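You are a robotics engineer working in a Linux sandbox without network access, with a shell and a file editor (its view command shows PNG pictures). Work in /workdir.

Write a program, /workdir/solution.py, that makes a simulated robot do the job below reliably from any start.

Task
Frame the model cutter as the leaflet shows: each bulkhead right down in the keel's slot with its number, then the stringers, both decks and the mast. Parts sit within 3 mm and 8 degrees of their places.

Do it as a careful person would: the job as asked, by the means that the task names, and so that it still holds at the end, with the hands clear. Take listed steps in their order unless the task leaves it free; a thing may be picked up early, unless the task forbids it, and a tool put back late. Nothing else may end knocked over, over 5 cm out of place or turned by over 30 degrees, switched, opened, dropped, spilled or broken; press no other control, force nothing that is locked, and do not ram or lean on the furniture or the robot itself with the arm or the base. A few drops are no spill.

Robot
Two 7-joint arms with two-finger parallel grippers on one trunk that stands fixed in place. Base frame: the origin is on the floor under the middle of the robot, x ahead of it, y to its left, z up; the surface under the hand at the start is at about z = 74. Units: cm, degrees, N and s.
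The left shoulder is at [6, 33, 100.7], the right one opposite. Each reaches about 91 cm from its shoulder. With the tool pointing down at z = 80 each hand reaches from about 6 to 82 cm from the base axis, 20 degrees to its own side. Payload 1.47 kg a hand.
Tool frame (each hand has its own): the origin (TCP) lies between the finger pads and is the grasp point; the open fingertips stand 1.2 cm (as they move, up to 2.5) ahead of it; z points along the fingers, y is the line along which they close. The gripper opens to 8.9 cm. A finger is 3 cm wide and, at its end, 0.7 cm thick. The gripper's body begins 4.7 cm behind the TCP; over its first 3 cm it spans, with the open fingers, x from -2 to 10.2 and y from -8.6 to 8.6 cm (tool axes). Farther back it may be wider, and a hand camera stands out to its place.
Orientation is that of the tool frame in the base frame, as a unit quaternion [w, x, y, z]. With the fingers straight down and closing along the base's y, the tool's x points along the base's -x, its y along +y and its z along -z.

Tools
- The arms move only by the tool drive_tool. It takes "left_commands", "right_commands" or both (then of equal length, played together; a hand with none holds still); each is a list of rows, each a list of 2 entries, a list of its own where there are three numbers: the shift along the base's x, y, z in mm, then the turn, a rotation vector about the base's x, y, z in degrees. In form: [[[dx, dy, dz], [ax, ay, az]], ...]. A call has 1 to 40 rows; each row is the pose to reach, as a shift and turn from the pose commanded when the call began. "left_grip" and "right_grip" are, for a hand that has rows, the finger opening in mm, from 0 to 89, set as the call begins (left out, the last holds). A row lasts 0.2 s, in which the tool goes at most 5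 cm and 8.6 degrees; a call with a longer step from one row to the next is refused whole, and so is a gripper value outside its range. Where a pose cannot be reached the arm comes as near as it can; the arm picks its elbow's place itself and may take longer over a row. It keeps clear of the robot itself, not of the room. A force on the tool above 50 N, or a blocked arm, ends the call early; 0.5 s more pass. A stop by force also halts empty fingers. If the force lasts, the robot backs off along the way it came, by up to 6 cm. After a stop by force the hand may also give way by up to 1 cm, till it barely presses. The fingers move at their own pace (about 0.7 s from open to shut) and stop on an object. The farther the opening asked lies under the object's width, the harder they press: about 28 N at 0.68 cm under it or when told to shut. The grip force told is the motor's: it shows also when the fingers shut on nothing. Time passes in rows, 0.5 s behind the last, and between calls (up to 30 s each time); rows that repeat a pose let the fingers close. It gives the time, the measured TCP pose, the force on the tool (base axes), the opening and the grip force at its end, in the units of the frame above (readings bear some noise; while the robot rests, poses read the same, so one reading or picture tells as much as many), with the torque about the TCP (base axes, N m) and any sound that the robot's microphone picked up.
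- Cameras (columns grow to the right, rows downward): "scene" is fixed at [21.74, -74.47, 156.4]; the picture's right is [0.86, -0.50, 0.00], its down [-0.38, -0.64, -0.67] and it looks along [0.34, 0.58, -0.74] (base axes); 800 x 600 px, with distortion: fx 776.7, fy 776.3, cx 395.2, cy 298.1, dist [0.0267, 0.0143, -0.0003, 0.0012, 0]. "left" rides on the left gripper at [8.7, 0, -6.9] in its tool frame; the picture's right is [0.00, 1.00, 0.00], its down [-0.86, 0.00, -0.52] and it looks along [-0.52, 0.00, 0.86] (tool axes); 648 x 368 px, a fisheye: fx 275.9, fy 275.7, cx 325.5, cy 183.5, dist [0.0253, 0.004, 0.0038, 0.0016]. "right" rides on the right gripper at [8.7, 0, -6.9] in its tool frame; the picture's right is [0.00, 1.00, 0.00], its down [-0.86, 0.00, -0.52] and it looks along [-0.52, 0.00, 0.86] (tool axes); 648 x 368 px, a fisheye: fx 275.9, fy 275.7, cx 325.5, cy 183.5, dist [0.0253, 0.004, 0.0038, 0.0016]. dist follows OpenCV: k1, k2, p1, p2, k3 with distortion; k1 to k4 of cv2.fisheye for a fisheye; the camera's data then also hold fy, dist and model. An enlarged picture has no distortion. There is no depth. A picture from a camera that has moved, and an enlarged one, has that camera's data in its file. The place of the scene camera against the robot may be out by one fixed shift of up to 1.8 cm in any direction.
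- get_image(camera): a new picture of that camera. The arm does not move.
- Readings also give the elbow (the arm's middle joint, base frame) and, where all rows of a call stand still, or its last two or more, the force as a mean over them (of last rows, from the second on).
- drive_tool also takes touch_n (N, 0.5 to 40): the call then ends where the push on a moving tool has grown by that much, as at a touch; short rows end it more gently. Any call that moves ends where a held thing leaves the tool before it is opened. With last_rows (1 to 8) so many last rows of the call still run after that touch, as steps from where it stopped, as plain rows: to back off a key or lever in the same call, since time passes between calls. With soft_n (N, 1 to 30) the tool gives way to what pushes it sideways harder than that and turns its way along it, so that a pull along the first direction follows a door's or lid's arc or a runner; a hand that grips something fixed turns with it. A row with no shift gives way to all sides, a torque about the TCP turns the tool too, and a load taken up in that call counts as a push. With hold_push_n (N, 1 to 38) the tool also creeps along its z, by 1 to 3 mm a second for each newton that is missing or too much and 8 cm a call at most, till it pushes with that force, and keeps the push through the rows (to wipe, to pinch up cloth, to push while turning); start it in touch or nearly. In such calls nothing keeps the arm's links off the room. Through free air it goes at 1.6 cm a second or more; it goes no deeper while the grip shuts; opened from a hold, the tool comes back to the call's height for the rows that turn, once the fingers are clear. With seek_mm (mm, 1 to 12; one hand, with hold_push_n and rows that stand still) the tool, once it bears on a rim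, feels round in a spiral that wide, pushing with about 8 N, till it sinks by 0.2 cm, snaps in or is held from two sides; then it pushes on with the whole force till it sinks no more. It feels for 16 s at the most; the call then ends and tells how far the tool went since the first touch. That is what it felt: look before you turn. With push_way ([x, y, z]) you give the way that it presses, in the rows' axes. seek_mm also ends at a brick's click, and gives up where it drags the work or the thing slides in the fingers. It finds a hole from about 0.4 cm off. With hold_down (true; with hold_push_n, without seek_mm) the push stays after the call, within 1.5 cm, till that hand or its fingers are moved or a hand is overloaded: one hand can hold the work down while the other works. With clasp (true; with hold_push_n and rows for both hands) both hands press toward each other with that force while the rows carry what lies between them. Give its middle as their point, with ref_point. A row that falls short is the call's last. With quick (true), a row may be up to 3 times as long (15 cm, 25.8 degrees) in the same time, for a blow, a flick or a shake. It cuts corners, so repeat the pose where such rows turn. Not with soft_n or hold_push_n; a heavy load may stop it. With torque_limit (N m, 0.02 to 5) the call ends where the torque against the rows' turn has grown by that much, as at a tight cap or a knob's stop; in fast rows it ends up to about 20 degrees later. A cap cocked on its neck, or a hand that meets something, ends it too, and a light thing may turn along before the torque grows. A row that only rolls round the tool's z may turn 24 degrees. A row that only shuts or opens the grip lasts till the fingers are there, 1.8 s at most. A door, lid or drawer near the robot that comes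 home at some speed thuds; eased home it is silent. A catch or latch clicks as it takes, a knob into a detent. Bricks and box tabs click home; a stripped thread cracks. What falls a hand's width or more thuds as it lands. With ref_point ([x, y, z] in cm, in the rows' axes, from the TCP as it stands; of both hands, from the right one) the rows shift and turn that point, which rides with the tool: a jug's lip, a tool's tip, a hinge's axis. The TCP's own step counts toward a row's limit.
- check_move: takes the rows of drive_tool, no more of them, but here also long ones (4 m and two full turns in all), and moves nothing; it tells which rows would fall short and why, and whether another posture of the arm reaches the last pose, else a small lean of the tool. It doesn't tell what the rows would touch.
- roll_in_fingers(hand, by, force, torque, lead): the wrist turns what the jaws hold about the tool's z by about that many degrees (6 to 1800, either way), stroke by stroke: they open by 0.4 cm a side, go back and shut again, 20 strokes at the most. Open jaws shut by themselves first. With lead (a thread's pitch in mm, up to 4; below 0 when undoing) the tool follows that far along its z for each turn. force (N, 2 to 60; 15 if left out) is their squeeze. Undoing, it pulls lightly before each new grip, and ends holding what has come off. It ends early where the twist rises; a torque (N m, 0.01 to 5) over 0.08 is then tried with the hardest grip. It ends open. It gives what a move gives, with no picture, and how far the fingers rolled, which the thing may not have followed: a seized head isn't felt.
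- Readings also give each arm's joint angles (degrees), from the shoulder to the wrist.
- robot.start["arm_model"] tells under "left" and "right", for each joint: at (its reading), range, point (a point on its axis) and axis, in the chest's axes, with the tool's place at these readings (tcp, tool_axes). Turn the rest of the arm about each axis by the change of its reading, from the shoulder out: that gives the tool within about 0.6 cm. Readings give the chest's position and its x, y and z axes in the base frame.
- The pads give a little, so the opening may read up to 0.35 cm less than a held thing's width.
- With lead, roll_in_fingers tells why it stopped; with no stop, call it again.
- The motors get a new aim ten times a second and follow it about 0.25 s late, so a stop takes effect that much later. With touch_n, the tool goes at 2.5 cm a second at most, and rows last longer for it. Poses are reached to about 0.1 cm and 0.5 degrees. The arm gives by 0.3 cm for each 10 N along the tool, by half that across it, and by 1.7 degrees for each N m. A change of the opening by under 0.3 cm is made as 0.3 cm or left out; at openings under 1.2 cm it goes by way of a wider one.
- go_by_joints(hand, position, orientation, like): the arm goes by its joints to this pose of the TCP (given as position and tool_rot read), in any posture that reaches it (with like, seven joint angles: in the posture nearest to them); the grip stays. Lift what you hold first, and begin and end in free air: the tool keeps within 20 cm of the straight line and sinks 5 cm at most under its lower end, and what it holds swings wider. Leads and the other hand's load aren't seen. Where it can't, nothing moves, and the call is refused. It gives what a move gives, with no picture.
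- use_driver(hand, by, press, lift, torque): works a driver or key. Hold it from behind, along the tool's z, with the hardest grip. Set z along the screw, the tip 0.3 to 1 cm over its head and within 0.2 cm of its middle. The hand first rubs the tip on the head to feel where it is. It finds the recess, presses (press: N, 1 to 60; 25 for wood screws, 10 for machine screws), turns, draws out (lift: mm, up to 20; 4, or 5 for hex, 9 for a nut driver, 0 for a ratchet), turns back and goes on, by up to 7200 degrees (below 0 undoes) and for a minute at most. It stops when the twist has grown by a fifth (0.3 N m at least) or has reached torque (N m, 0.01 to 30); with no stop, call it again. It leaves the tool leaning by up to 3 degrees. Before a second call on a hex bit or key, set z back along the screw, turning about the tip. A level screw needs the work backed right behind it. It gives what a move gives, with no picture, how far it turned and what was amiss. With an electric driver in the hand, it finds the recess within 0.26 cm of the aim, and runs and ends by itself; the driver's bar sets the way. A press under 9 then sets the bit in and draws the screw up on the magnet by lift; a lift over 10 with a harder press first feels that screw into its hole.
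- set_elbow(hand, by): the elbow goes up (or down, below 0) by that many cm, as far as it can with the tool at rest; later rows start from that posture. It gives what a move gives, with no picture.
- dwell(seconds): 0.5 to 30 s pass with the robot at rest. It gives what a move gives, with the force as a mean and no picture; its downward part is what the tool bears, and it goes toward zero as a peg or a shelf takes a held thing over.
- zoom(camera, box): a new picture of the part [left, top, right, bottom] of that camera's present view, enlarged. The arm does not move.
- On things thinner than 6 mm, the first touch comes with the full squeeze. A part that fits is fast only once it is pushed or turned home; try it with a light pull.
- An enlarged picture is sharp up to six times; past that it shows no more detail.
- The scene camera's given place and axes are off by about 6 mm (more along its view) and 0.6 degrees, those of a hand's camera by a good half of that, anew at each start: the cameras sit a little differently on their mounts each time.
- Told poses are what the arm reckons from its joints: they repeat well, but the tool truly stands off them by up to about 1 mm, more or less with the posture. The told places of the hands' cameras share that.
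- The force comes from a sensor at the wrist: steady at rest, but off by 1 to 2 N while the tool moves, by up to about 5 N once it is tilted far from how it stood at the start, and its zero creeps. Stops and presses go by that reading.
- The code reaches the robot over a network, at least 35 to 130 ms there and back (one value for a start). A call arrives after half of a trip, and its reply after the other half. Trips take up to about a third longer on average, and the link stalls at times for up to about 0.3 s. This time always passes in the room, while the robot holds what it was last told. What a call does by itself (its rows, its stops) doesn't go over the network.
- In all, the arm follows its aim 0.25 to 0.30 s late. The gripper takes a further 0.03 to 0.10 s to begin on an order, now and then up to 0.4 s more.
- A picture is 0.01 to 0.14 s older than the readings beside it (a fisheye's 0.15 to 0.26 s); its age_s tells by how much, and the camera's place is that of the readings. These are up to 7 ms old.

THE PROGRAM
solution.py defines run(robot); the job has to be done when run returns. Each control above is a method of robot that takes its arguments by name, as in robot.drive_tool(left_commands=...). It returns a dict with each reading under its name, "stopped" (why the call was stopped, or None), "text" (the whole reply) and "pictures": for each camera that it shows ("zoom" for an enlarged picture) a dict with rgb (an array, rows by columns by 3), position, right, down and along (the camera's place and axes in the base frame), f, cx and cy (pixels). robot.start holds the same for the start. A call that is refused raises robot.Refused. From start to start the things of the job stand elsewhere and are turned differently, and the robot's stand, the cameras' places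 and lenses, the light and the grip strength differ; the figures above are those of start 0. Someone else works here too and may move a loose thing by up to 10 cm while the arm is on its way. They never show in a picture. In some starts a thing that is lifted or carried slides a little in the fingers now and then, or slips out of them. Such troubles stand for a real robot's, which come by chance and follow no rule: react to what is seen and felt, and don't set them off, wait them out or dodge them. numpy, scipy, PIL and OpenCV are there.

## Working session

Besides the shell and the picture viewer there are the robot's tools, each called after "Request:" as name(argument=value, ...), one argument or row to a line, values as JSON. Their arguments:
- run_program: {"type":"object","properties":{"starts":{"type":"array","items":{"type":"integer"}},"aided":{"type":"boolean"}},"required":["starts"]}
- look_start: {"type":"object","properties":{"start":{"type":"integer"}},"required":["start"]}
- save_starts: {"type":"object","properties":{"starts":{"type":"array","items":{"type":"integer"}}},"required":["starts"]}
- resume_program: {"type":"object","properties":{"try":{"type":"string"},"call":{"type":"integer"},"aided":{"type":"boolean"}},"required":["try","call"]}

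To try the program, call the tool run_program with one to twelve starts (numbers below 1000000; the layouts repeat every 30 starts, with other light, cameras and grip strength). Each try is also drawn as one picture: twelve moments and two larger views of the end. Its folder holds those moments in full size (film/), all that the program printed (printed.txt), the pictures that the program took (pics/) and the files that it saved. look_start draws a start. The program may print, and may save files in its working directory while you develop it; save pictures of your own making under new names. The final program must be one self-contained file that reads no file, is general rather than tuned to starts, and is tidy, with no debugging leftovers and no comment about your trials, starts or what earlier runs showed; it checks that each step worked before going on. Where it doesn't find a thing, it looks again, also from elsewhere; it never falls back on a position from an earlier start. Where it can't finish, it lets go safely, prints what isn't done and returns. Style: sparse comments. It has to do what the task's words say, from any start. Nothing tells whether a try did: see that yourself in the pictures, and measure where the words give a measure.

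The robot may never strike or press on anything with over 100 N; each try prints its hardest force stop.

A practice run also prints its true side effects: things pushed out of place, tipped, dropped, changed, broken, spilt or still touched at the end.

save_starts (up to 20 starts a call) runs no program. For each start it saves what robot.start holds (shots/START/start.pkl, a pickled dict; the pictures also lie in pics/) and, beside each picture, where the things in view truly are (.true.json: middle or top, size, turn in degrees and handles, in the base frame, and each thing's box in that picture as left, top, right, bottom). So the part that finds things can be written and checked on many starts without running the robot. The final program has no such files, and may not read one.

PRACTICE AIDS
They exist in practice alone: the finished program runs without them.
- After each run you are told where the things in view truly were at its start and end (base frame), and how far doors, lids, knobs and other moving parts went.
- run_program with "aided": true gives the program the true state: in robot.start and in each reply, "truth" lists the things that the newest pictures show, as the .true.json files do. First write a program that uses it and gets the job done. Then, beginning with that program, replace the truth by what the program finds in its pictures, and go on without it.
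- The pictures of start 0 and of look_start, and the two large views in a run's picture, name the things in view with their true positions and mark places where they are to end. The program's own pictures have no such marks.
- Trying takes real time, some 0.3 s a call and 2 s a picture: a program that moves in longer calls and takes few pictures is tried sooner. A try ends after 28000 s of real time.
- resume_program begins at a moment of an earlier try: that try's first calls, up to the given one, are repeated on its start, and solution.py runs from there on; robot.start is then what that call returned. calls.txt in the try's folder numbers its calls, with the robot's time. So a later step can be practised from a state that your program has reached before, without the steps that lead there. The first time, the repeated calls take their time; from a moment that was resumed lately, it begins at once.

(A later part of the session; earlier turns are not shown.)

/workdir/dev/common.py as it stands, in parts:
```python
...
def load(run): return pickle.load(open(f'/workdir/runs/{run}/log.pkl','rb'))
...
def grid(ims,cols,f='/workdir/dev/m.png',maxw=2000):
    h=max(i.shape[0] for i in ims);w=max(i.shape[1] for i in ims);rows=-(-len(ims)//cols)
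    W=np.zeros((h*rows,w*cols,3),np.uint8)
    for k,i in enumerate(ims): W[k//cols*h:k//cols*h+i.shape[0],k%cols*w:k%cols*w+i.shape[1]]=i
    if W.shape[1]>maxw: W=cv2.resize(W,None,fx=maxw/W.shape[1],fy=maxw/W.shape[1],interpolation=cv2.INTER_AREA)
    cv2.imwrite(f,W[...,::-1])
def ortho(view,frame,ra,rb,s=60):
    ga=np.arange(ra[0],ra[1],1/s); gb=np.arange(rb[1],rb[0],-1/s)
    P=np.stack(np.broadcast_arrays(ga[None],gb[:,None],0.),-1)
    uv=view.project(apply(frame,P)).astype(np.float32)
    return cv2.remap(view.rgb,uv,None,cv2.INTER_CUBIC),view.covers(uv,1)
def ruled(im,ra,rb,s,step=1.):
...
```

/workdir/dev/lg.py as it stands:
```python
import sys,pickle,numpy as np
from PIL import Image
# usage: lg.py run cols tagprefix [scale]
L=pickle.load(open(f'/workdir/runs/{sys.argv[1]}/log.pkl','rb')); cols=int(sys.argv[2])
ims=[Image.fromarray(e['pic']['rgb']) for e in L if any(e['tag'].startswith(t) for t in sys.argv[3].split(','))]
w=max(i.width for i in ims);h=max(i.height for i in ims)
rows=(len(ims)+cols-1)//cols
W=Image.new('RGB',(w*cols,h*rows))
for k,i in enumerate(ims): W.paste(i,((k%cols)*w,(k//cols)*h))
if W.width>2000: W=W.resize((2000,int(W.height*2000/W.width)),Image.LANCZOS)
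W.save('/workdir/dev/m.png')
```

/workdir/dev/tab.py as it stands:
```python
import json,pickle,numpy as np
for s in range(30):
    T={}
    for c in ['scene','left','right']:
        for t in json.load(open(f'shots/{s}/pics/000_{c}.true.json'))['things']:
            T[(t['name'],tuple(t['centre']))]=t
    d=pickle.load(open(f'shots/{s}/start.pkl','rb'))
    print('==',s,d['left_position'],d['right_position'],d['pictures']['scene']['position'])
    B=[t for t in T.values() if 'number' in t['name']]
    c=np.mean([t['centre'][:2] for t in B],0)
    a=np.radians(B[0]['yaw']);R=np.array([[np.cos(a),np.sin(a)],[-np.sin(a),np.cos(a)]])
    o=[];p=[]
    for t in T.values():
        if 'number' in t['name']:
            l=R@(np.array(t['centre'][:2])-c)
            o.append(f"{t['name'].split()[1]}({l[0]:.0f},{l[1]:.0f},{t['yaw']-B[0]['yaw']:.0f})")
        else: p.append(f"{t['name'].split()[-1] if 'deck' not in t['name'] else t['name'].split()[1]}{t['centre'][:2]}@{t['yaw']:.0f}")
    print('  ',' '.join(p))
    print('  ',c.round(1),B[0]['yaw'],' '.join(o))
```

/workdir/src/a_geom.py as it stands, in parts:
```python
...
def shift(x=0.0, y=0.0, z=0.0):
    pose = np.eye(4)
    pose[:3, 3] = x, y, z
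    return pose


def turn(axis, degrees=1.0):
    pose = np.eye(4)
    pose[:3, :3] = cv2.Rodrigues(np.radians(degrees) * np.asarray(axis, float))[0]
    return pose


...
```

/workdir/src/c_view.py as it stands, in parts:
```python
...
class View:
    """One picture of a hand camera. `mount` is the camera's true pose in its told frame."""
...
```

View /workdir/start0/pics/000_scene.png

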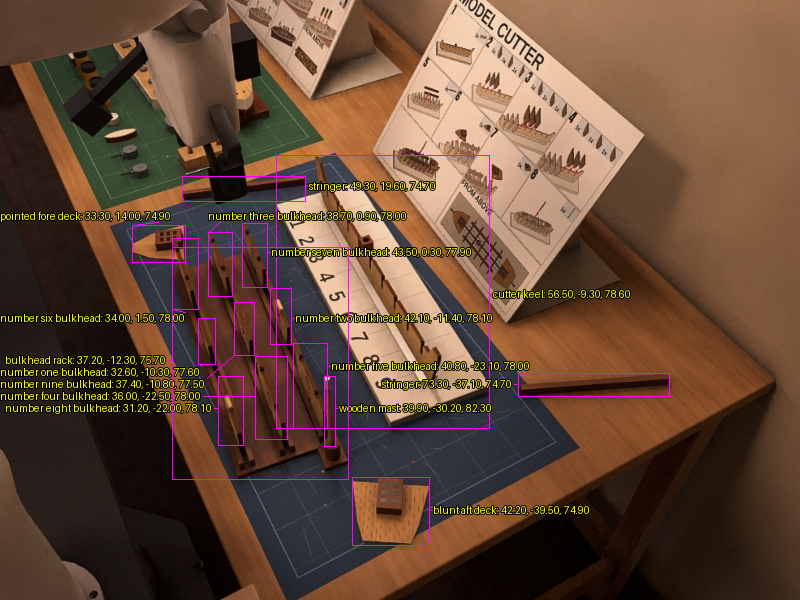

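```bash
cd /workdir; python3 dev/tab.py | cut -c1-260 | grep -v '^==' | awk 'NR%2==1{a=$0;next}{print (NR/2-1), a, substr($0,1,24)}' | sed 's/  */ /g'; cat shots/0/pics/000_scene.true.json | head -c 1500; cat dev/e3.py; ls runs/007_start17 runs/007_start17/film; cat runs/007_start17/calls.txt | head
```

```text
0 keel[56.5, -9.3]@-95 stringer[49.3, 19.6]@-17 stringer[73.3, -37.1]@-24 fore[33.3, 14.0]@-19 aft[42.2, -39.5]@-123 mast[39.9, -30.2]@83 rack[37.2, -12.3]@-97 [ 37.4 -10.8] -97.0 o
1 keel[62.5, -15.5]@-95 stringer[70.4, 17.5]@175 stringer[64.4, -46.2]@-16 fore[38.6, 10.2]@36 aft[39.4, -42.8]@-6 mast[49.6, -34.7]@90 mast[49.4, 24.8]@-90 [ 44.8 -15.7] -90.0 o
2 keel[53.2, -13.7]@-91 stringer[58.4, 17.7]@-40 stringer[46.6, -42.7]@19 fore[30.6, 16.2]@-61 aft[28.4, -44.2]@122 mast[33.0, -33.9]@78 mast[39.4, 24.8]@-90 [ 32.2 -14.4] -102.0 
3 keel[63.9, -22.2]@-90 stringer[73.2, 6.6]@164 stringer[55.9, -49.4]@-161 fore[49.4, 7.4]@111 aft[40.5, -46.1]@176 mast[51.4, -36.2]@101 mast[49.4, 19.8]@-90 [ 42.9 -18.5] -79.0 o
4 keel[57.0, -16.6]@-87 stringer[68.0, 9.5]@12 stringer[62.5, -43.0]@-179 fore[43.9, 13.6]@89 aft[36.2, -45.4]@126 mast[41.0, -33.6]@93 mast[44.4, 24.8]@-90 [ 35.1 -14.9] -87.0 o
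5 keel[56.0, -10.9]@-92 stringer[58.6, 17.2]@-17 stringer[64.4, -40.7]@169 fore[41.9, 20.7]@-145 aft[37.3, -35.8]@-59 mast[37.9, -24.3]@81 mast[44.4, 29.8]@-90 [36.1 -4.8] -99.0 one
6 keel[61.8, -15.8]@-90 stringer[57.4, 14.5]@-155 stringer[60.5, -45.6]@-149 fore[41.4, 14.6]@0 aft[44.5, -42.9]@-109 mast[48.5, -32.2]@95 rack[42.2, -15.2]@-85 [ 42.1 -13.7] -85.0 o
7 keel[57.8, -21.6]@-90 stringer[53.2, 11.3]@169 stringer[63.9, -47.1]@9 fore[35.3, 4.6]@28 aft[37.6, -52.3]@-82 mast[44.0, -40.0]@89 mast[44.4, 19.8]@-90 [ 39.6 -20.9] -91.0 o
8 keel[50.7, -16.5]@-86 stringer[52.4, 15.5]@167 stringer[33.4, -47.7]@178 fore[34.8, 13.4]@-29 aft[35.2, -40.8]@-89 mast[38.1, -31.2]@95 mast[44.2, 24.8]@-90 [ 31.6 -12.7] -85.0 o
9 keel[57.6, -12.7]@-84 stringer[53.4, 18.3]@16 stringer[54.0, -39.1]@-3 fore[37.1, 14.9]@107 aft[36.7, -39.7]@-146 mast[44.6, -29.7]@90 mast[44.4, 29.8]@-90 [ 39.8 -10.7] -90.0 o
10 keel[56.9, -9.9]@-92 stringer[55.4, 21.4]@26 stringer[63.3, -41.9]@-175 fore[39.2, 16.2]@-120 aft[39.4, -39.5]@112 mast[38.4, -30.9]@83 mast[44.4, 29.8]@-90 [ 35.9 -11.4] -97.0 o
11 keel[61.8, -12.2]@-96 stringer[58.1, 15.4]@6 stringer[68.5, -40.3]@1 fore[38.7, 16.7]@154 aft[40.4, -38.6]@99 mast[42.6, -30.2]@83 mast[49.4, 29.8]@-90 [ 40. -10.8] -97.0 o
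12 keel[58.7, -18.6]@-91 stringer[65.5, 13.2]@7 stringer[49.5, -46.8]@-152 fore[36.0, 10.6]@67 aft[31.7, -48.1]@107 mast[41.0, -38.5]@89 rack[36.5, -20.9]@-91 [ 36.6 -19.4] -91.0 o
13 keel[57.7, -8.3]@89 stringer[50.6, 21.4]@-161 stringer[48.5, -39.7]@-160 fore[33.6, 22.3]@165 aft[31.5, -38.2]@-76 mast[44.6, -28.8]@100 rack[36.8, -12.4]@-80 [ 36.5 -11. ] -80.0 o
14 keel[69.3, -9.2]@-87 stringer[65.1, 19.9]@27 stringer[77.0, -35.2]@-178 fore[43.7, 16.8]@61 aft[42.2, -40.0]@-105 mast[56.8, -28.2]@92 rack[51.2, -10.8]@-88 [51.2 -9.4] -88.0 one
15 keel[57.2, -12.2]@-95 stringer[60.0, 18.9]@9 stringer[59.6, -40.5]@1 fore[38.2, 11.6]@147 aft[34.5, -42.8]@3 mast[40.3, -34.0]@89 rack[35.9, -16.4]@-91 [ 35.9 -14.9] -91.0 o
16 keel[51.6, -16.7]@-88 stringer[42.0, 17.0]@-11 stringer[49.4, -44.2]@0 fore[26.5, 12.4]@-174 aft[27.0, -41.2]@-97 mast[34.8, -33.8]@88 mast[39.4, 24.8]@-90 [ 30.7 -14.7] -92.0 o
17 keel[61.9, -11.6]@-86 stringer[71.2, 15.8]@167 stringer[56.3, -40.2]@14 fore[40.3, 17.0]@-6 aft[38.2, -39.4]@0 mast[44.6, -29.1]@90 mast[49.4, 29.8]@-90 [ 39.8 -10.1] -90.0 o
18 keel[70.0, -10.8]@-89 stringer[60.0, 17.8]@160 stringer[61.2, -39.2]@-27 fore[43.8, 15.2]@-118 aft[43.8, -36.2]@-89 mast[52.7, -28.9]@85 rack[49.5, -11.0]@-95 [49.6 -9.5] -95.0 one
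19 keel[62.4, -9.3]@-87 stringer[54.7, 19.1]@-6 stringer[65.0, -39.7]@173 fore[39.2, 13.1]@-175 aft[48.4, -38.3]@169 mast[48.0, -29.1]@90 mast[49.4, 29.8]@-90 [ 43.1 -10.1] -90.0 o
20 keel[58.5, -14.3]@-91 stringer[64.9, 19.2]@-9 stringer[52.3, -46.3]@-19 fore[40.1, 14.4]@44 aft[35.7, -42.9]@-86 mast[38.8, -30.7]@80 mast[44.4, 24.8]@-90 [ 37.6 -11.1] -100.0 
21 keel[50.0, -15.9]@-91 stringer[45.9, 14.0]@-39 stringer[47.0, -44.6]@30 fore[28.6, 15.4]@123 aft[28.1, -44.5]@-113 mast[38.0, -33.8]@96 mast[44.2, 24.8]@-90 [ 31.1 -15.4] -84.0 o
22 keel[66.3, -21.4]@-86 stringer[71.1, 12.8]@136 stringer[68.9, -48.4]@173 fore[52.2, 8.7]@-42 aft[39.6, -44.7]@-161 mast[51.1, -36.0]@86 mast[54.4, 19.8]@-90 [ 47.7 -16.7] -94.0 o
23 keel[52.0, -13.2]@-91 stringer[45.6, 13.7]@7 stringer[49.5, -43.7]@-165 fore[28.7, 15.3]@-57 aft[33.1, -43.0]@105 mast[35.9, -34.5]@82 mast[39.4, 24.8]@-90 [ 33.8 -15.1] -98.0 o
24 keel[66.6, -12.2]@-90 stringer[74.6, 19.6]@-48 stringer[74.9, -39.2]@16 fore[46.8, 20.3]@26 aft[45.9, -38.7]@28 mast[51.8, -29.8]@83 mast[54.4, 29.8]@-90 [ 49.4 -10.4] -97.0 o
25 keel[59.2, -10.8]@-94 stringer[59.0, 21.7]@-128 stringer[48.9, -41.6]@-144 fore[41.8, 13.5]@6 aft[33.4, -38.3]@105 mast[44.6, -29.7]@90 mast[44.4, 29.8]@-90 [ 39.8 -10.7] -90.0 o
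26 keel[54.5, -16.5]@-87 stringer[51.3, 11.9]@170 stringer[45.2, -44.7]@20 fore[31.3, 17.7]@-169 aft[28.5, -40.5]@123 mast[40.5, -29.5]@86 rack[36.8, -11.7]@-94 [ 36.9 -10.3] -94.0 o
27 keel[56.9, -13.6]@-96 stringer[56.8, 22.1]@-87 stringer[53.7, -41.6]@24 fore[30.3, 17.1]@7 aft[38.3, -38.0]@-157 mast[42.6, -28.2]@90 mast[44.4, 29.8]@-90 [37.7 -9.2] -90.0 one
28 keel[60.4, -14.6]@-93 stringer[62.2, 18.3]@-158 stringer[62.6, -41.4]@-6 fore[46.1, 13.5]@173 aft[38.4, -39.5]@-115 mast[47.3, -30.5]@95 mast[49.4, 29.8]@-90 [ 40.7 -12. ] -85.0 o
29 keel[57.6, -9.0]@-90 stringer[46.0, 20.3]@174 stringer[59.6, -41.8]@22 fore[36.8, 9.9]@2 aft[33.2, -39.4]@92 mast[46.3, -32.4]@91 mast[44.4, 29.8]@-90 [ 41.1 -13.5] -89.0 o
{"time_s": 0.0, "things": [{"name": "cutter keel", "centre": [56.5, -9.3, 78.6], "size": [43.0, 13.6, 9.2], "yaw": -95.0, "tilt": 0, "foot_top_z": [74.0, 83.2], "box": [276, 155, 489, 428]}, {"name": "number one bulkhead", "centre": [32.6, -10.3, 77.6], "size": [4.8, 0.5, 5.6], "yaw": -97.0, "tilt": 0, "foot_top_z": [74.8, 80.4], "box": [198, 318, 215, 364]}, {"name": "number two bulkhead", "centre": [42.1, -11.4, 78.1], "size": [7.2, 0.5, 6.7], "yaw": -97.0, "tilt": 0, "foot_top_z": [74.8, 81.5], "box": [270, 288, 291, 344]}, {"name": "number three bulkhead", "centre": [38.7, 0.9, 78.0], "size": [9.0, 0.5, 6.4], "yaw": -97.0, "tilt": 0, "foot_top_z": [74.8, 81.2], "box": [208, 232, 232, 296]}, {"name": "number four bulkhead", "centre": [36.0, -22.5, 78.0], "size": [10.0, 0.5, 6.4], "yaw": -97.0, "tilt": 0, "foot_top_z": [74.8, 81.2], "box": [255, 356, 287, 439]}, {"name": "number five bulkhead", "centre": [40.8, -23.1, 78.0], "size": [10.6, 0.5, 6.4], "yaw": -97.0, "tilt": 0, "foot_top_z": [74.8, 81.2], "box": [293, 343, 327, 428]}, {"name": "number six bulkhead",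 "centre": [34.0, 1.5, 78.0], "size": [10.3, 0.5, 6.4], "yaw": -97.0, "tilt": 0, "foot_top_z": [74.8, 81.2], "box": [172, 238, 198, 309]}, {"name": "number seven bulkhead", "centre": [43.5, 0.3, 77.9], "size": [9.6, 0.5, 6.3], "yaw": -97.0, "tilt": 0, "foot_top_z": [74.8, 81.1], "box": [242, 223, 267, 287]}, {"name": "number eight bulkhead", "centre": [31.2, -22.0, 78.1], "size": [8.4, 0.5, 6.6], "yaw": -97.0, "tiltdef run(robot):
    b=Bot(robot)
    C={h:Chain(robot.start['arm_model'][h],A(robot.start['chest position'])) for h in('left','right')}
    def joints(h,p,R):
        q=C[h].ik(p,R); x,y,z,w=Rot.from_matrix(R).as_quat()
        b.last=robot.go_by_joints(hand=h,position=list(map(float,p)),orientation=[w,x,y,z],like=q.tolist())
        print('joints',q.round(0),b.last[h+'_joint angles'],b.last[h+'_position'],b.last['stopped'],b.last['time'])
    import builtins,io,contextlib
    def aim(h,t,d,y,p=0):
        with contextlib.redirect_stdout(io.StringIO()): b.aim(h,t,d,y,p)
        print(y,p,b.last[h+'_position'],b.last[h+'_joint angles'],b.last['stopped'])
    joints('left',[45,38,106],down(180))
    h='right'
    joints(h,[45,-20,106],down(-180))
    b.shot(h,'over'); b.shot('left','over')
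    b.move(h,[60,-12,96],down(-180))
    def step(d,rv=(0,0,0)):
        b.last=robot.drive_tool(right_commands=[[list(d),list(rv)]]); print(d,rv,b.last[h+'_position'],b.last[h+'_tool_rot'],b.last[h+'_joint angles'])
    for k in range(5): step([0,.3,0])
    for k in range(6): step([0,-.3,0])
    for k in range(4): step([.3,0,0])
    for k in range(5): step([-.3,0,0])
    for k in range(4): step([0,0,-2])
    for k in range(3): step([0,0,0])
    K=A([61.9,-11.6,78]); u=A([np.cos(np.radians(-86)),np.sin(np.radians(-86)),0])
    b.move(h,[60,-12,100],down(-180))
    for y,p,ss in((-270,0,(13,0,-8)),(-180,0,(-10,0,13)),(-90,0,(10,0,-13)),(-10,0,(-13,0,13)),(-10,22,(13,0,-13))):
        for s in ss:
            aim(h,K+s*u,28,y,p); b.zoom(h,100,tag='keel')
    b.move(h,[55,-12,100],down(-10))
    Rk=A([39.8,-10.1,78])
    for y,p in((-10,5),(-90,0),(-180,5)):
        for s in (12,0,-12) if y!=-90 else (-12,0,12):
            aim(h,Rk+[0,-s,0],31,y,p); b.zoom(h,85,tag='rack')
    b.move(h,[45,-30,100],down(-180))
    for y in(-180,-270,-90,-20):
        aim(h,[38.2,-39.4,75],33,y,0); b.zoom(h,54,tag='aft')
    for y in(-20,-90):
        aim(h,[44.6,-29.1,82],28,y,15); b.zoom(h,80,tag='mast')
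    aim(h,[56.3,-40.2,75],28,-76);b.zoom(h,100,tag='str')
    b.move(h,[45,-38,106],down(-180))
    h='left'
    for y in(180,270,90,10):
        aim(h,[40.3,17,75],33,y,0); b.zoom(h,54,tag='fore')
    b.move(h,[52,5,95],down(90))
    b.move(h,[57.5,-9,88],down(94))
    for g in (0,25,60):
        b.move(h,[57.5,-9,88],down(94),grip=g,hold=4); b.zoom(h,100,c=(325,265),tag='fing')
    b.save()
runs/007_start17:
calls.txt
film
film.png
log.pkl
pics
printed.txt
solution.py

runs/007_start17/film:
00_0s.png
01_13s.png
02_18s.png
03_29s.png
04_41s.png
05_54s.png
06_60s.png
07_72s.png
08_84s.png
09_100s.png
10_106s.png
11_117s.png
1 3.6 s go_by_joints
2 7.5 s go_by_joints
3 7.5 s get_image
4 7.6 s get_image
5 9.5 s drive_tool
6 10.3 s drive_tool
7 11.1 s drive_tool
8 11.9 s drive_tool
9 12.7 s drive_tool
10 13.5 s drive_tool
```

```bash
cd /workdir; python3 -c "
import pickle
d=pickle.load(open('shots/0/start.pkl','rb'))
for k,v in d.items():
    if k=='pictures':
        for c,p in v.items(): print(c,{a:(b if a!='rgb' else b.shape) for a,b in p.items()})
    else: print(k,str(v)[:1800])
"; python3 dev/lg.py 007_start17 2 over
```

```text
stopped None
text time: 0.0
left_position: [37.57, 10.97, 108.58]
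left_tool_rot: [-0.001, -0.002, 1.0, 0.001]
left_ft_force: [0.0, 0.0, 0.0]
left_ft_torque: [0.0, 0.0, 0.0]
left_gripper_width: 8.88
left_finger_force: 0.0
left_joint angles: [60.5, -19.4, -21.0, 115.5, -6.9, 82.9, -138.4]
left_elbow: [5.09, 38.38, 130.01]
right_position: [36.37, -14.59, 108.46]
right_tool_rot: [0.0, 0.0, 1.0, 0.0]
right_ft_force: [0.0, 0.0, 0.0]
right_ft_torque: [0.0, 0.0, 0.0]
right_gripper_width: 8.88
right_finger_force: 0.1
right_joint angles: [59.2, -26.1, -21.6, 120.7, -9.4, 83.9, -139.3]
right_elbow: [3.3, -41.3, 129.19]
chest position: [0.01, 0.01, 100.7]
chest axes: [[1.0, 0.0004, 0.0], [-0.0004, 1.0, 0.0], [0.0, 0.0, 1.0]]
time 0.0
left_position [37.57, 10.97, 108.58]
left_tool_rot [-0.001, -0.002, 1.0, 0.001]
left_ft_force [0.0, 0.0, 0.0]
left_ft_torque [0.0, 0.0, 0.0]
left_gripper_width 8.88
left_finger_force 0.0
left_joint angles [60.5, -19.4, -21.0, 115.5, -6.9, 82.9, -138.4]
left_elbow [5.09, 38.38, 130.01]
right_position [36.37, -14.59, 108.46]
right_tool_rot [0.0, 0.0, 1.0, 0.0]
right_ft_force [0.0, 0.0, 0.0]
right_ft_torque [0.0, 0.0, 0.0]
right_gripper_width 8.88
right_finger_force 0.1
right_joint angles [59.2, -26.1, -21.6, 120.7, -9.4, 83.9, -139.3]
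right_elbow [3.3, -41.3, 129.19]
chest position [0.01, 0.01, 100.7]
chest axes [[1.0, 0.0004, 0.0], [-0.0004, 1.0, 0.0], [0.0, 0.0, 1.0]]
scene {'position': array([ 21.74, -74.47, 156.4 ]), 'right': array([ 0.8633, -0.5046,  0.    ]), 'down': array([-0.3752, -0.6419, -0.6688]), 'along': array([ 0.3375,  0.5774, -0.7435]), 'f': 776.7, 'cx': 395.2, 'cy': 298.1, 'fy': 776.3, 'dist': array([ 0.0267,  0.0143, -0.0003,  0.0012,  0.    ]), 'model': 'radial', 'age_s': 0.029, 'rgb': (600, 800, 3)}
right {'position': array([ 27.62, -14.65, 115.43]), 'right': array([-5.e-04,  1.e+00,  2.e-04]), 'down': array([8.558e-01, 4.000e-04, 5.173e-01]), 'along': array([ 5.173e-01,  4.000e-04, -8.558e-01]), 'f': 275.9, 'cx': 325.5, 'cy': 183.5, 'fy': 275.7, 'dist': array([0.0253, 0.004 , 0.0038, 0.0016]), 'model': 'fisheye', 'age_s': 0.179, 'rgb': (368, 648, 3)}
left {'position': array([ 28.86,  10.99, 115.6 ]), 'right': array([-0.0037,  1.    ,  0.0016]), 'down': array([0.8572, 0.0023, 0.5151]), 'along': array([ 0.5151,  0.0033, -0.8572]), 'f': 275.9, 'cx': 325.5, 'cy': 183.5, 'fy': 275.7, 'dist': array([0.0253, 0.004 , 0.0038, 0.0016]), 'model': 'fisheye', 'age_s': 0.187, 'rgb': (368, 648, 3)}
arm_model {'left': {'at': [60.48, -19.41, -21.02, 115.5, -6.88, 82.89, -138.42], 'range': [[-175.0, 175.0], [-116.0, 118.0], [-175.0, 175.0], [-3.0, 181.0], [-175.0, 175.0], [-95.0, 178.0], [-175.0, 175.0]], 'point': [[6.0, 33.0, 0.0], [6.0, 33.0, 0.0], [1.2, 41.47, 27.63], [5.12, 38.38, 29.26], [31.93, 15.95, 32.58], [31.93, 15.95, 32.58], [37.61, 10.93, 22.86]], 'axis': [[0.0, 0.0, -1.0], [0.8702, 0.4927, 0.0], [0.1638, -0.2892, -0.9431], [0.6456, 0.7543, -0.1192], [-0.7437, 0.6565, 0.126], [0.6617, 0.7497, -0.0004], [0.002, -0.0012, 1.0]], 'slides': [False, False, False, False, False, False, False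], 'tcp': [37.58, 10.95, 7.88], 'tool_axes': [[-1.0, -0.0026, 0.002], [-0.0026, 1.0, 0.0012], [-0.002, 0.0012, -1.0]]}, 'right': {'at': [59.22, -26.12, -21.61, 120.66, -9.41, 83.92, -139.35], 'range': [[-175.0, 175.0], [-116.0, 118.0], [-175.0, 175.0], [-3.0, 181.0], [-175.0, 175.0], [-95.0, 178.0], [-175.0, 175.0]], 'point': [[6.0, -33.0, 0.0], [6.0, -33.0, 0.0], [-0.6, -44.08, 26.31], [3.3, -41.31, 28.46], [30.58, -19.56, 32.44], [30.58, -19.56, 32.44], [36.35, -14.61, 22.74]], 'axis': [[0.0, 0.0, 1.0], [-0.8591, 0.5118, 0.0], [-0.2253, -0.3783, 0.8978], [-0.6296, 0.7598, 0.1621], [0.7545, 0.6477, -0.1057], [-0.6514, 0.7587, -0.0004], [0.0004, -0.0002, -1.0]], 'slides': [False, False, False, False, False, False, False], 'tcp': [36.36, -14.61, 7.76], 'tool_axes': [[-1.0, 0.0001, -0.0004], [0.0001, 1.0, -0.0002], [0.0004, -0.0002, -1.0]]}}
```

```bash
cd /workdir; python3 dev/lg.py 006_start24 5 shape; cp dev/m.png dev/m_a.png; python3 dev/lg.py 007_start17 3 rack; cp dev/m.png dev/m_b.png; cat dev/e2.py
```

```text
NAMES='one two three four five six seven eight nine'.split()
def sczoom(b,P,half,tag):
    c=b.r.start['pictures']['scene']; d=A(P)-c['position']
    u=c['cx']+c['f']*d@c['right']/(d@c['along']); v=c['cy']+c['f']*d@c['down']/(d@c['along'])
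    return b.keep(tag,'scene',b.r.zoom(camera='scene',box=[int(u-half),int(v-half*.75),int(u+half),int(v+half*.75)])['pictures']['zoom'])
def run(robot):
    b=Bot(robot)
    import json
    T={}
    for c in ('scene','left','right'):
        for t in json.load(open(f'/workdir/shots/24/pics/000_{c}.true.json'))['things']: T[t['name']]=t
    print(str(robot.start.get('truth'))[:300])
    def st(h='right'): print('   ',b.last[h+'_elbow'],b.last[h+'_joint angles'])
    b.move('left',[25,45,115],down(0)); st('left')
    h='right'
    b.move(h,[45,-17,102],down(-90)); st()
    b.last=robot.set_elbow(hand=h,by=10); st(); print(b.last['text'])
    for n in range(9):
        t=T[f'number {NAMES[n]} bulkhead']; c=A(t['centre']); top=81.2 if n not in(0,8) else 80.3
        R=down(t['yaw'])
        b.move(h,[c[0],c[1],95],R,grip=25); st()
        b.move(h,[c[0],c[1],top+4],R)
        b.move(h,[c[0],c[1],top+.6],R,step=1,touch_n=4)
        if n==0: b.shot(h,'pre')
        b.move(h,b.pose(h)[0],R,grip=0,hold=4)
        p0=b.pose(h)[0]
        b.move(h,p0+[0,0,4],R,step=1)
        b.move(h,p0+[0,0,12],R)
        b.move(h,[52,0,92],down(0)); st()
        sczoom(b,[52,0,88.5],66,f'shape{n+1}')
        if n in(0,1,4): b.shot(h,'held'); b.zoom(h,90,c=(325,150),tag='heldzoom')
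        b.move(h,p0+[0,0,12],R); st()
        b.move(h,p0+[0,0,4],R)
        b.move(h,p0,R,step=1,touch_n=4)
        b.move(h,b.pose(h)[0],R,grip=20,hold=2)
        b.move(h,p0+[0,0,12],R)
    b.save()
```

View /workdir/dev/m_a.png

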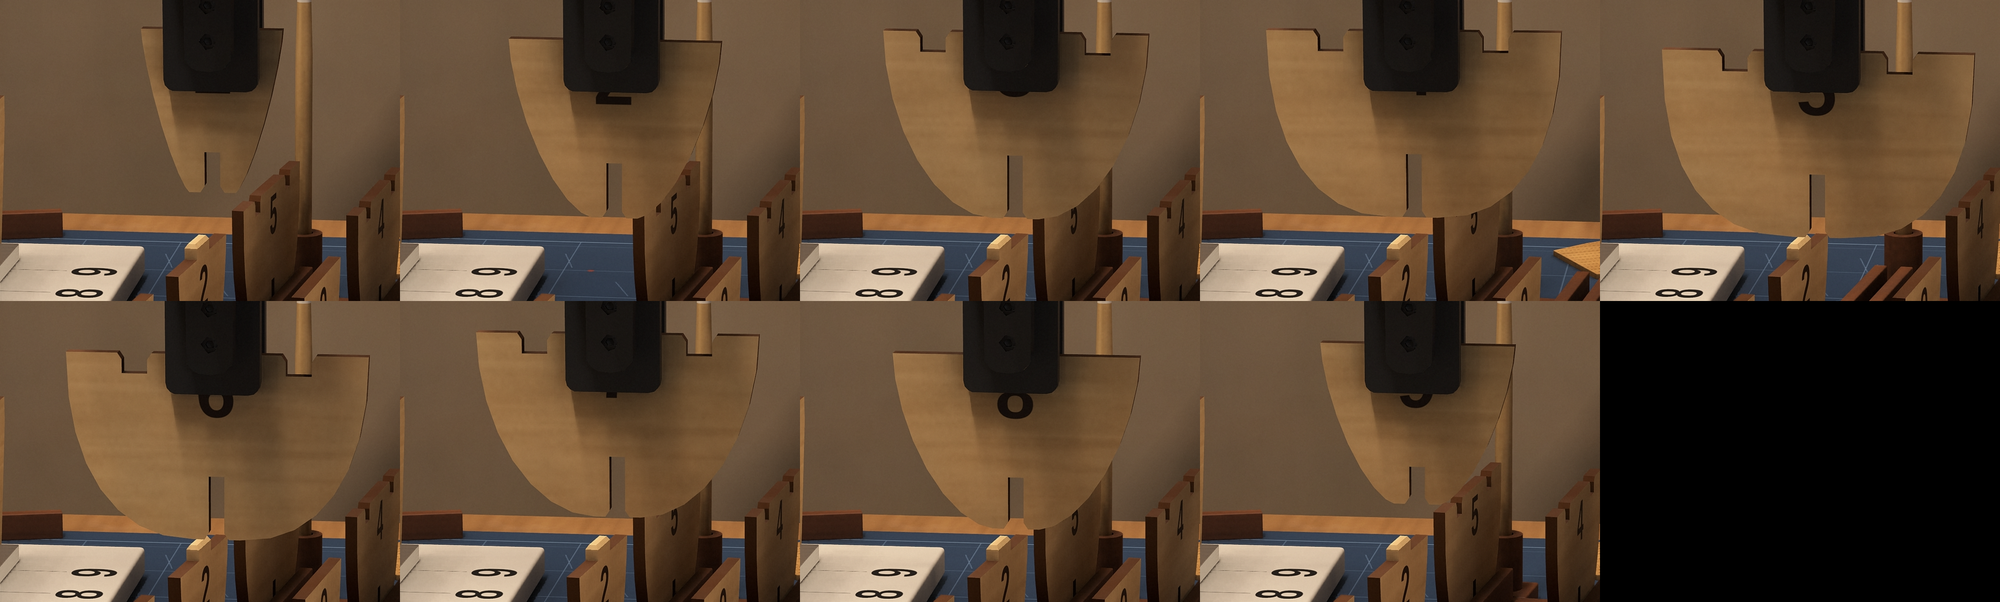

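View /workdir/dev/m_b.png

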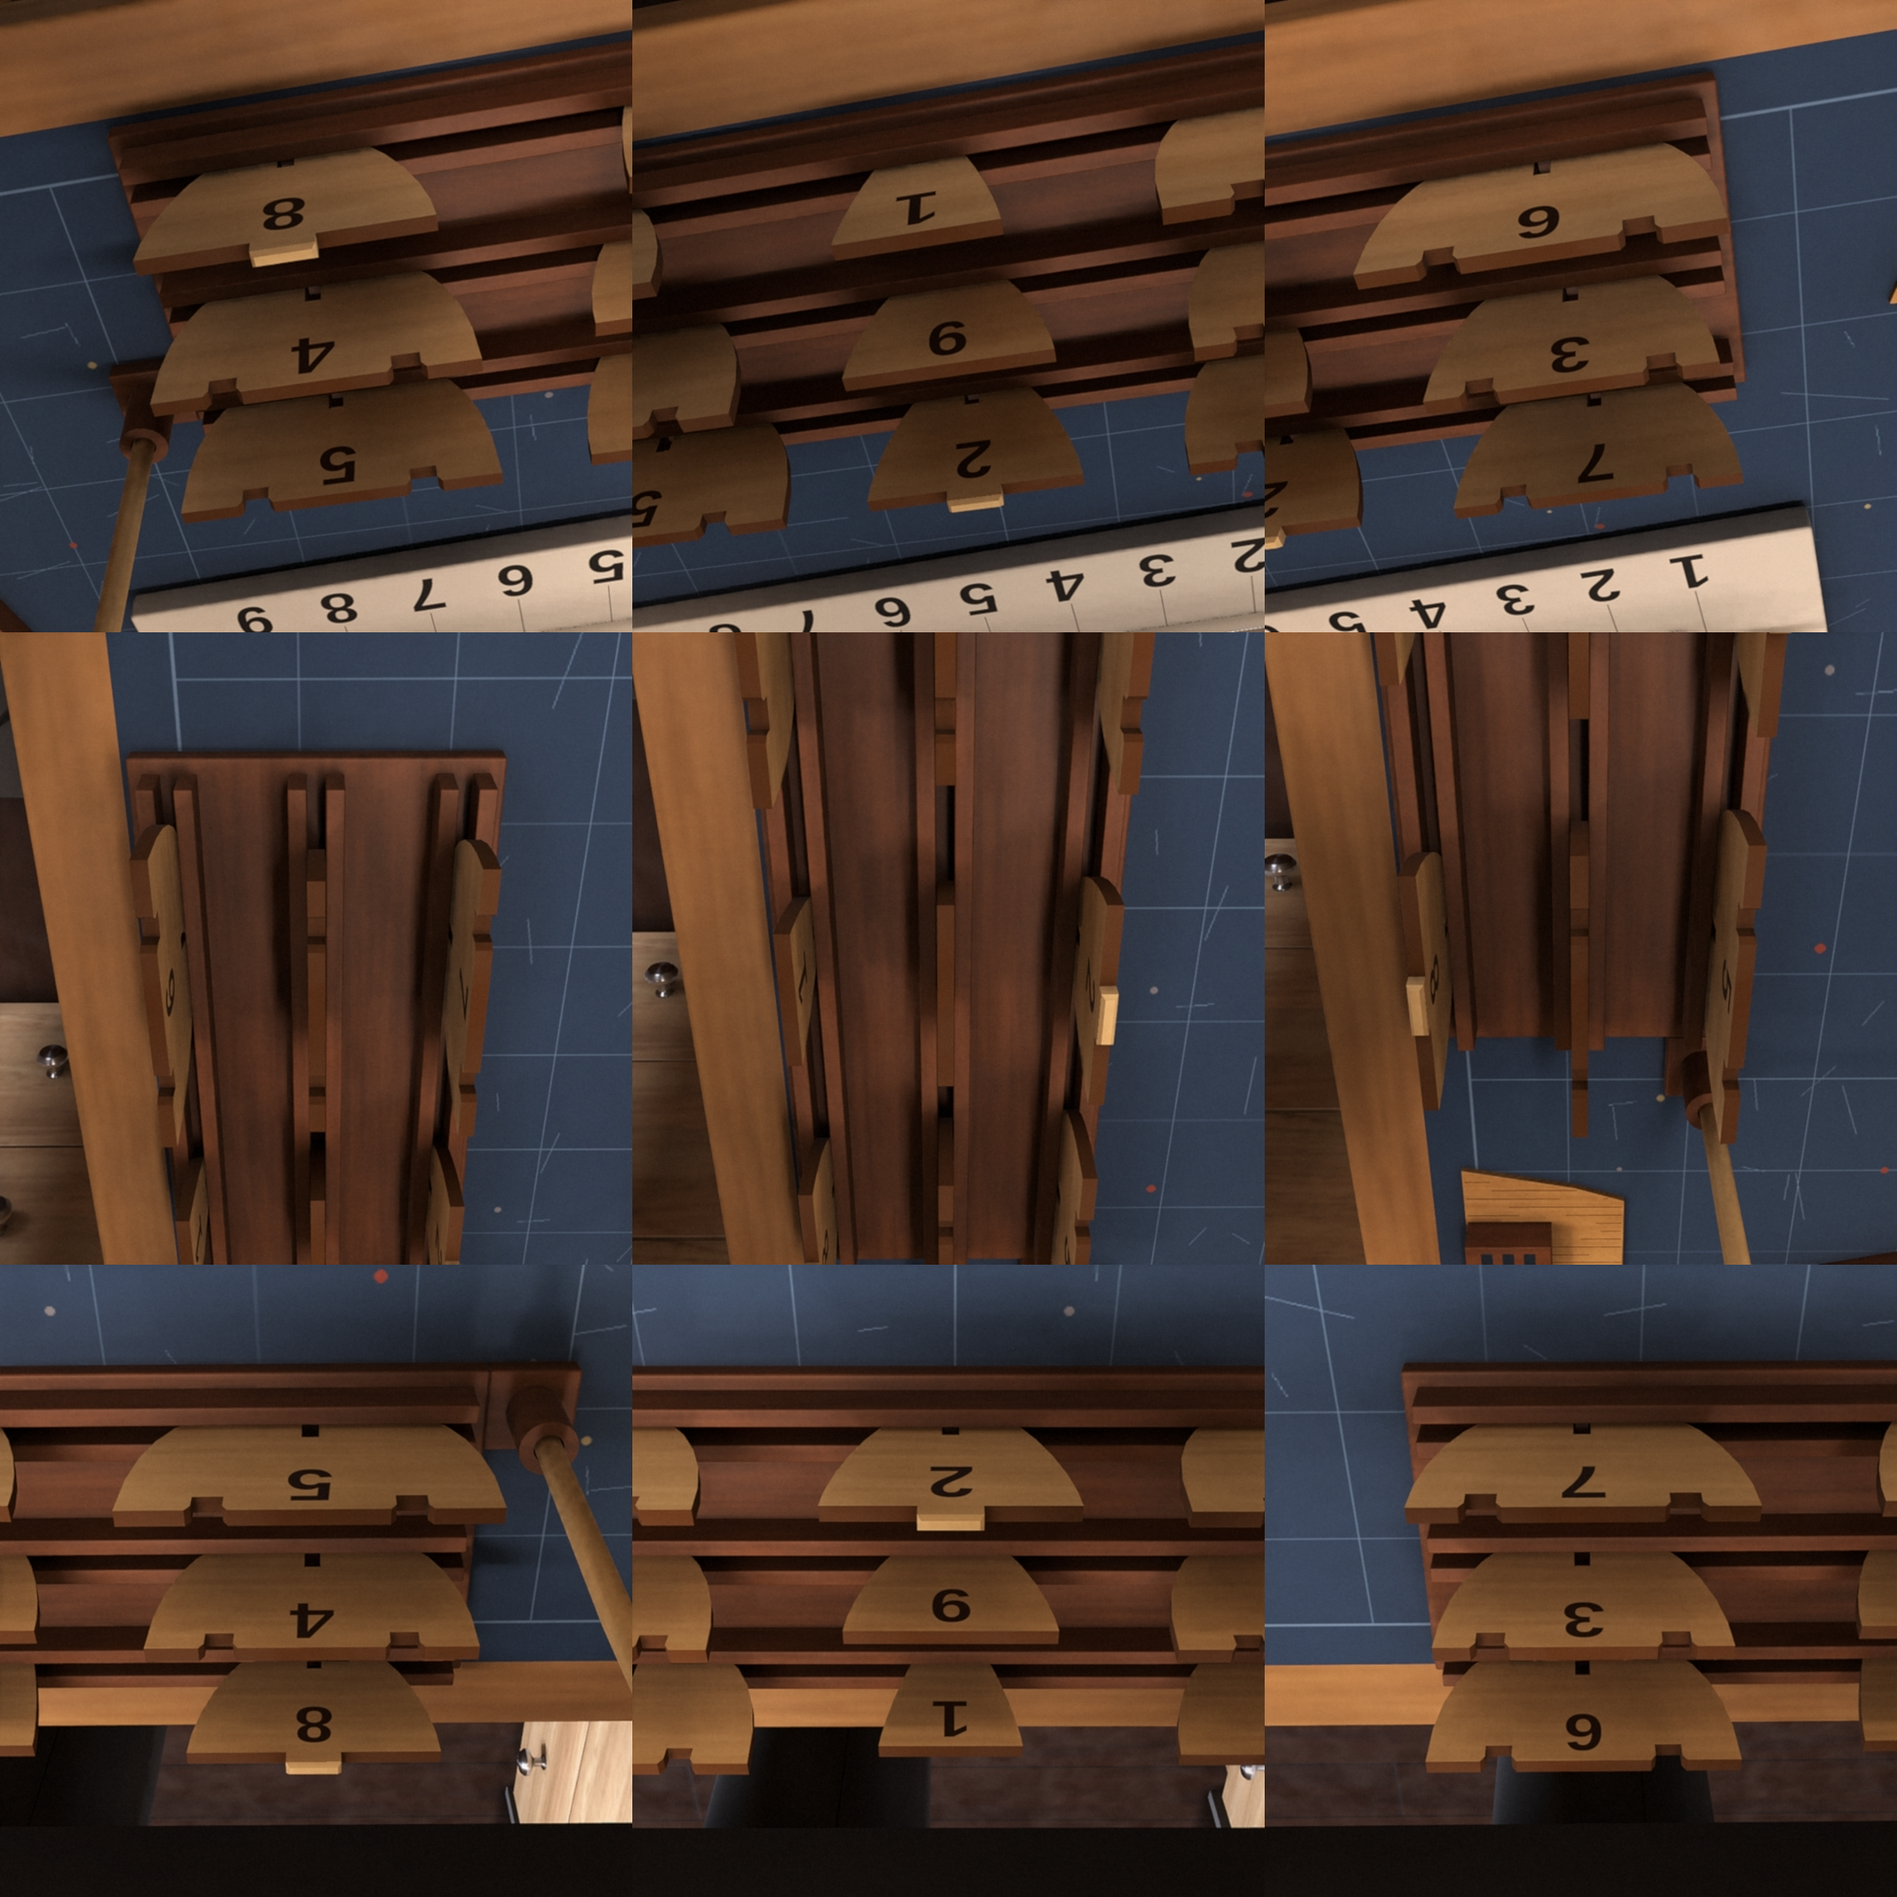

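```bash
cd /workdir; cat > dev/t.py <<'E'
exec(open('/workdir/dev/common.py').read())
L=load('006_start24')
W={1:4.8,2:7.2,3:9.0,4:10.,5:10.6,6:10.3,7:9.6,8:8.4,9:6.6}
H={1:5.6,2:6.2,3:6.4,4:6.4,5:6.4,6:6.4,7:6.3,8:6.1,9:5.5}
def tool(e,h='right'):
    w,x,y,z=e['read'][h+'_tool_rot']; T=np.eye(4); T[:3,:3]=Rotation.from_quat([x,y,z,w]).as_matrix(); T[:3,3]=e['read'][h+'_position']; return T
ims=[]
for e in L:
    if e['tag'].startswith('shape'):
        n=int(e['tag'][-1]); v=View(e['pic'],np.eye(4)); T=tool(e)
        if n==1: print(v.pose)
        F=shift(*T[:3,3])@turn(X,90)@shift(z=-.25)
        im,_=ortho(v,F,(-6.5,6.5),(-9,0),100)
        if n in(1,5,8,3): ims.append(ruled(im,(-6.5,6.5),(-9,0),100))
grid(ims,2)
E
python3 dev/t.py
```

```text
[[ -0.991  -0.028   0.128  40.45 ]
 [ -0.131   0.212  -0.968  81.29 ]
 [ -0.     -0.977  -0.214 105.31 ]
 [  0.      0.      0.      1.   ]]
```

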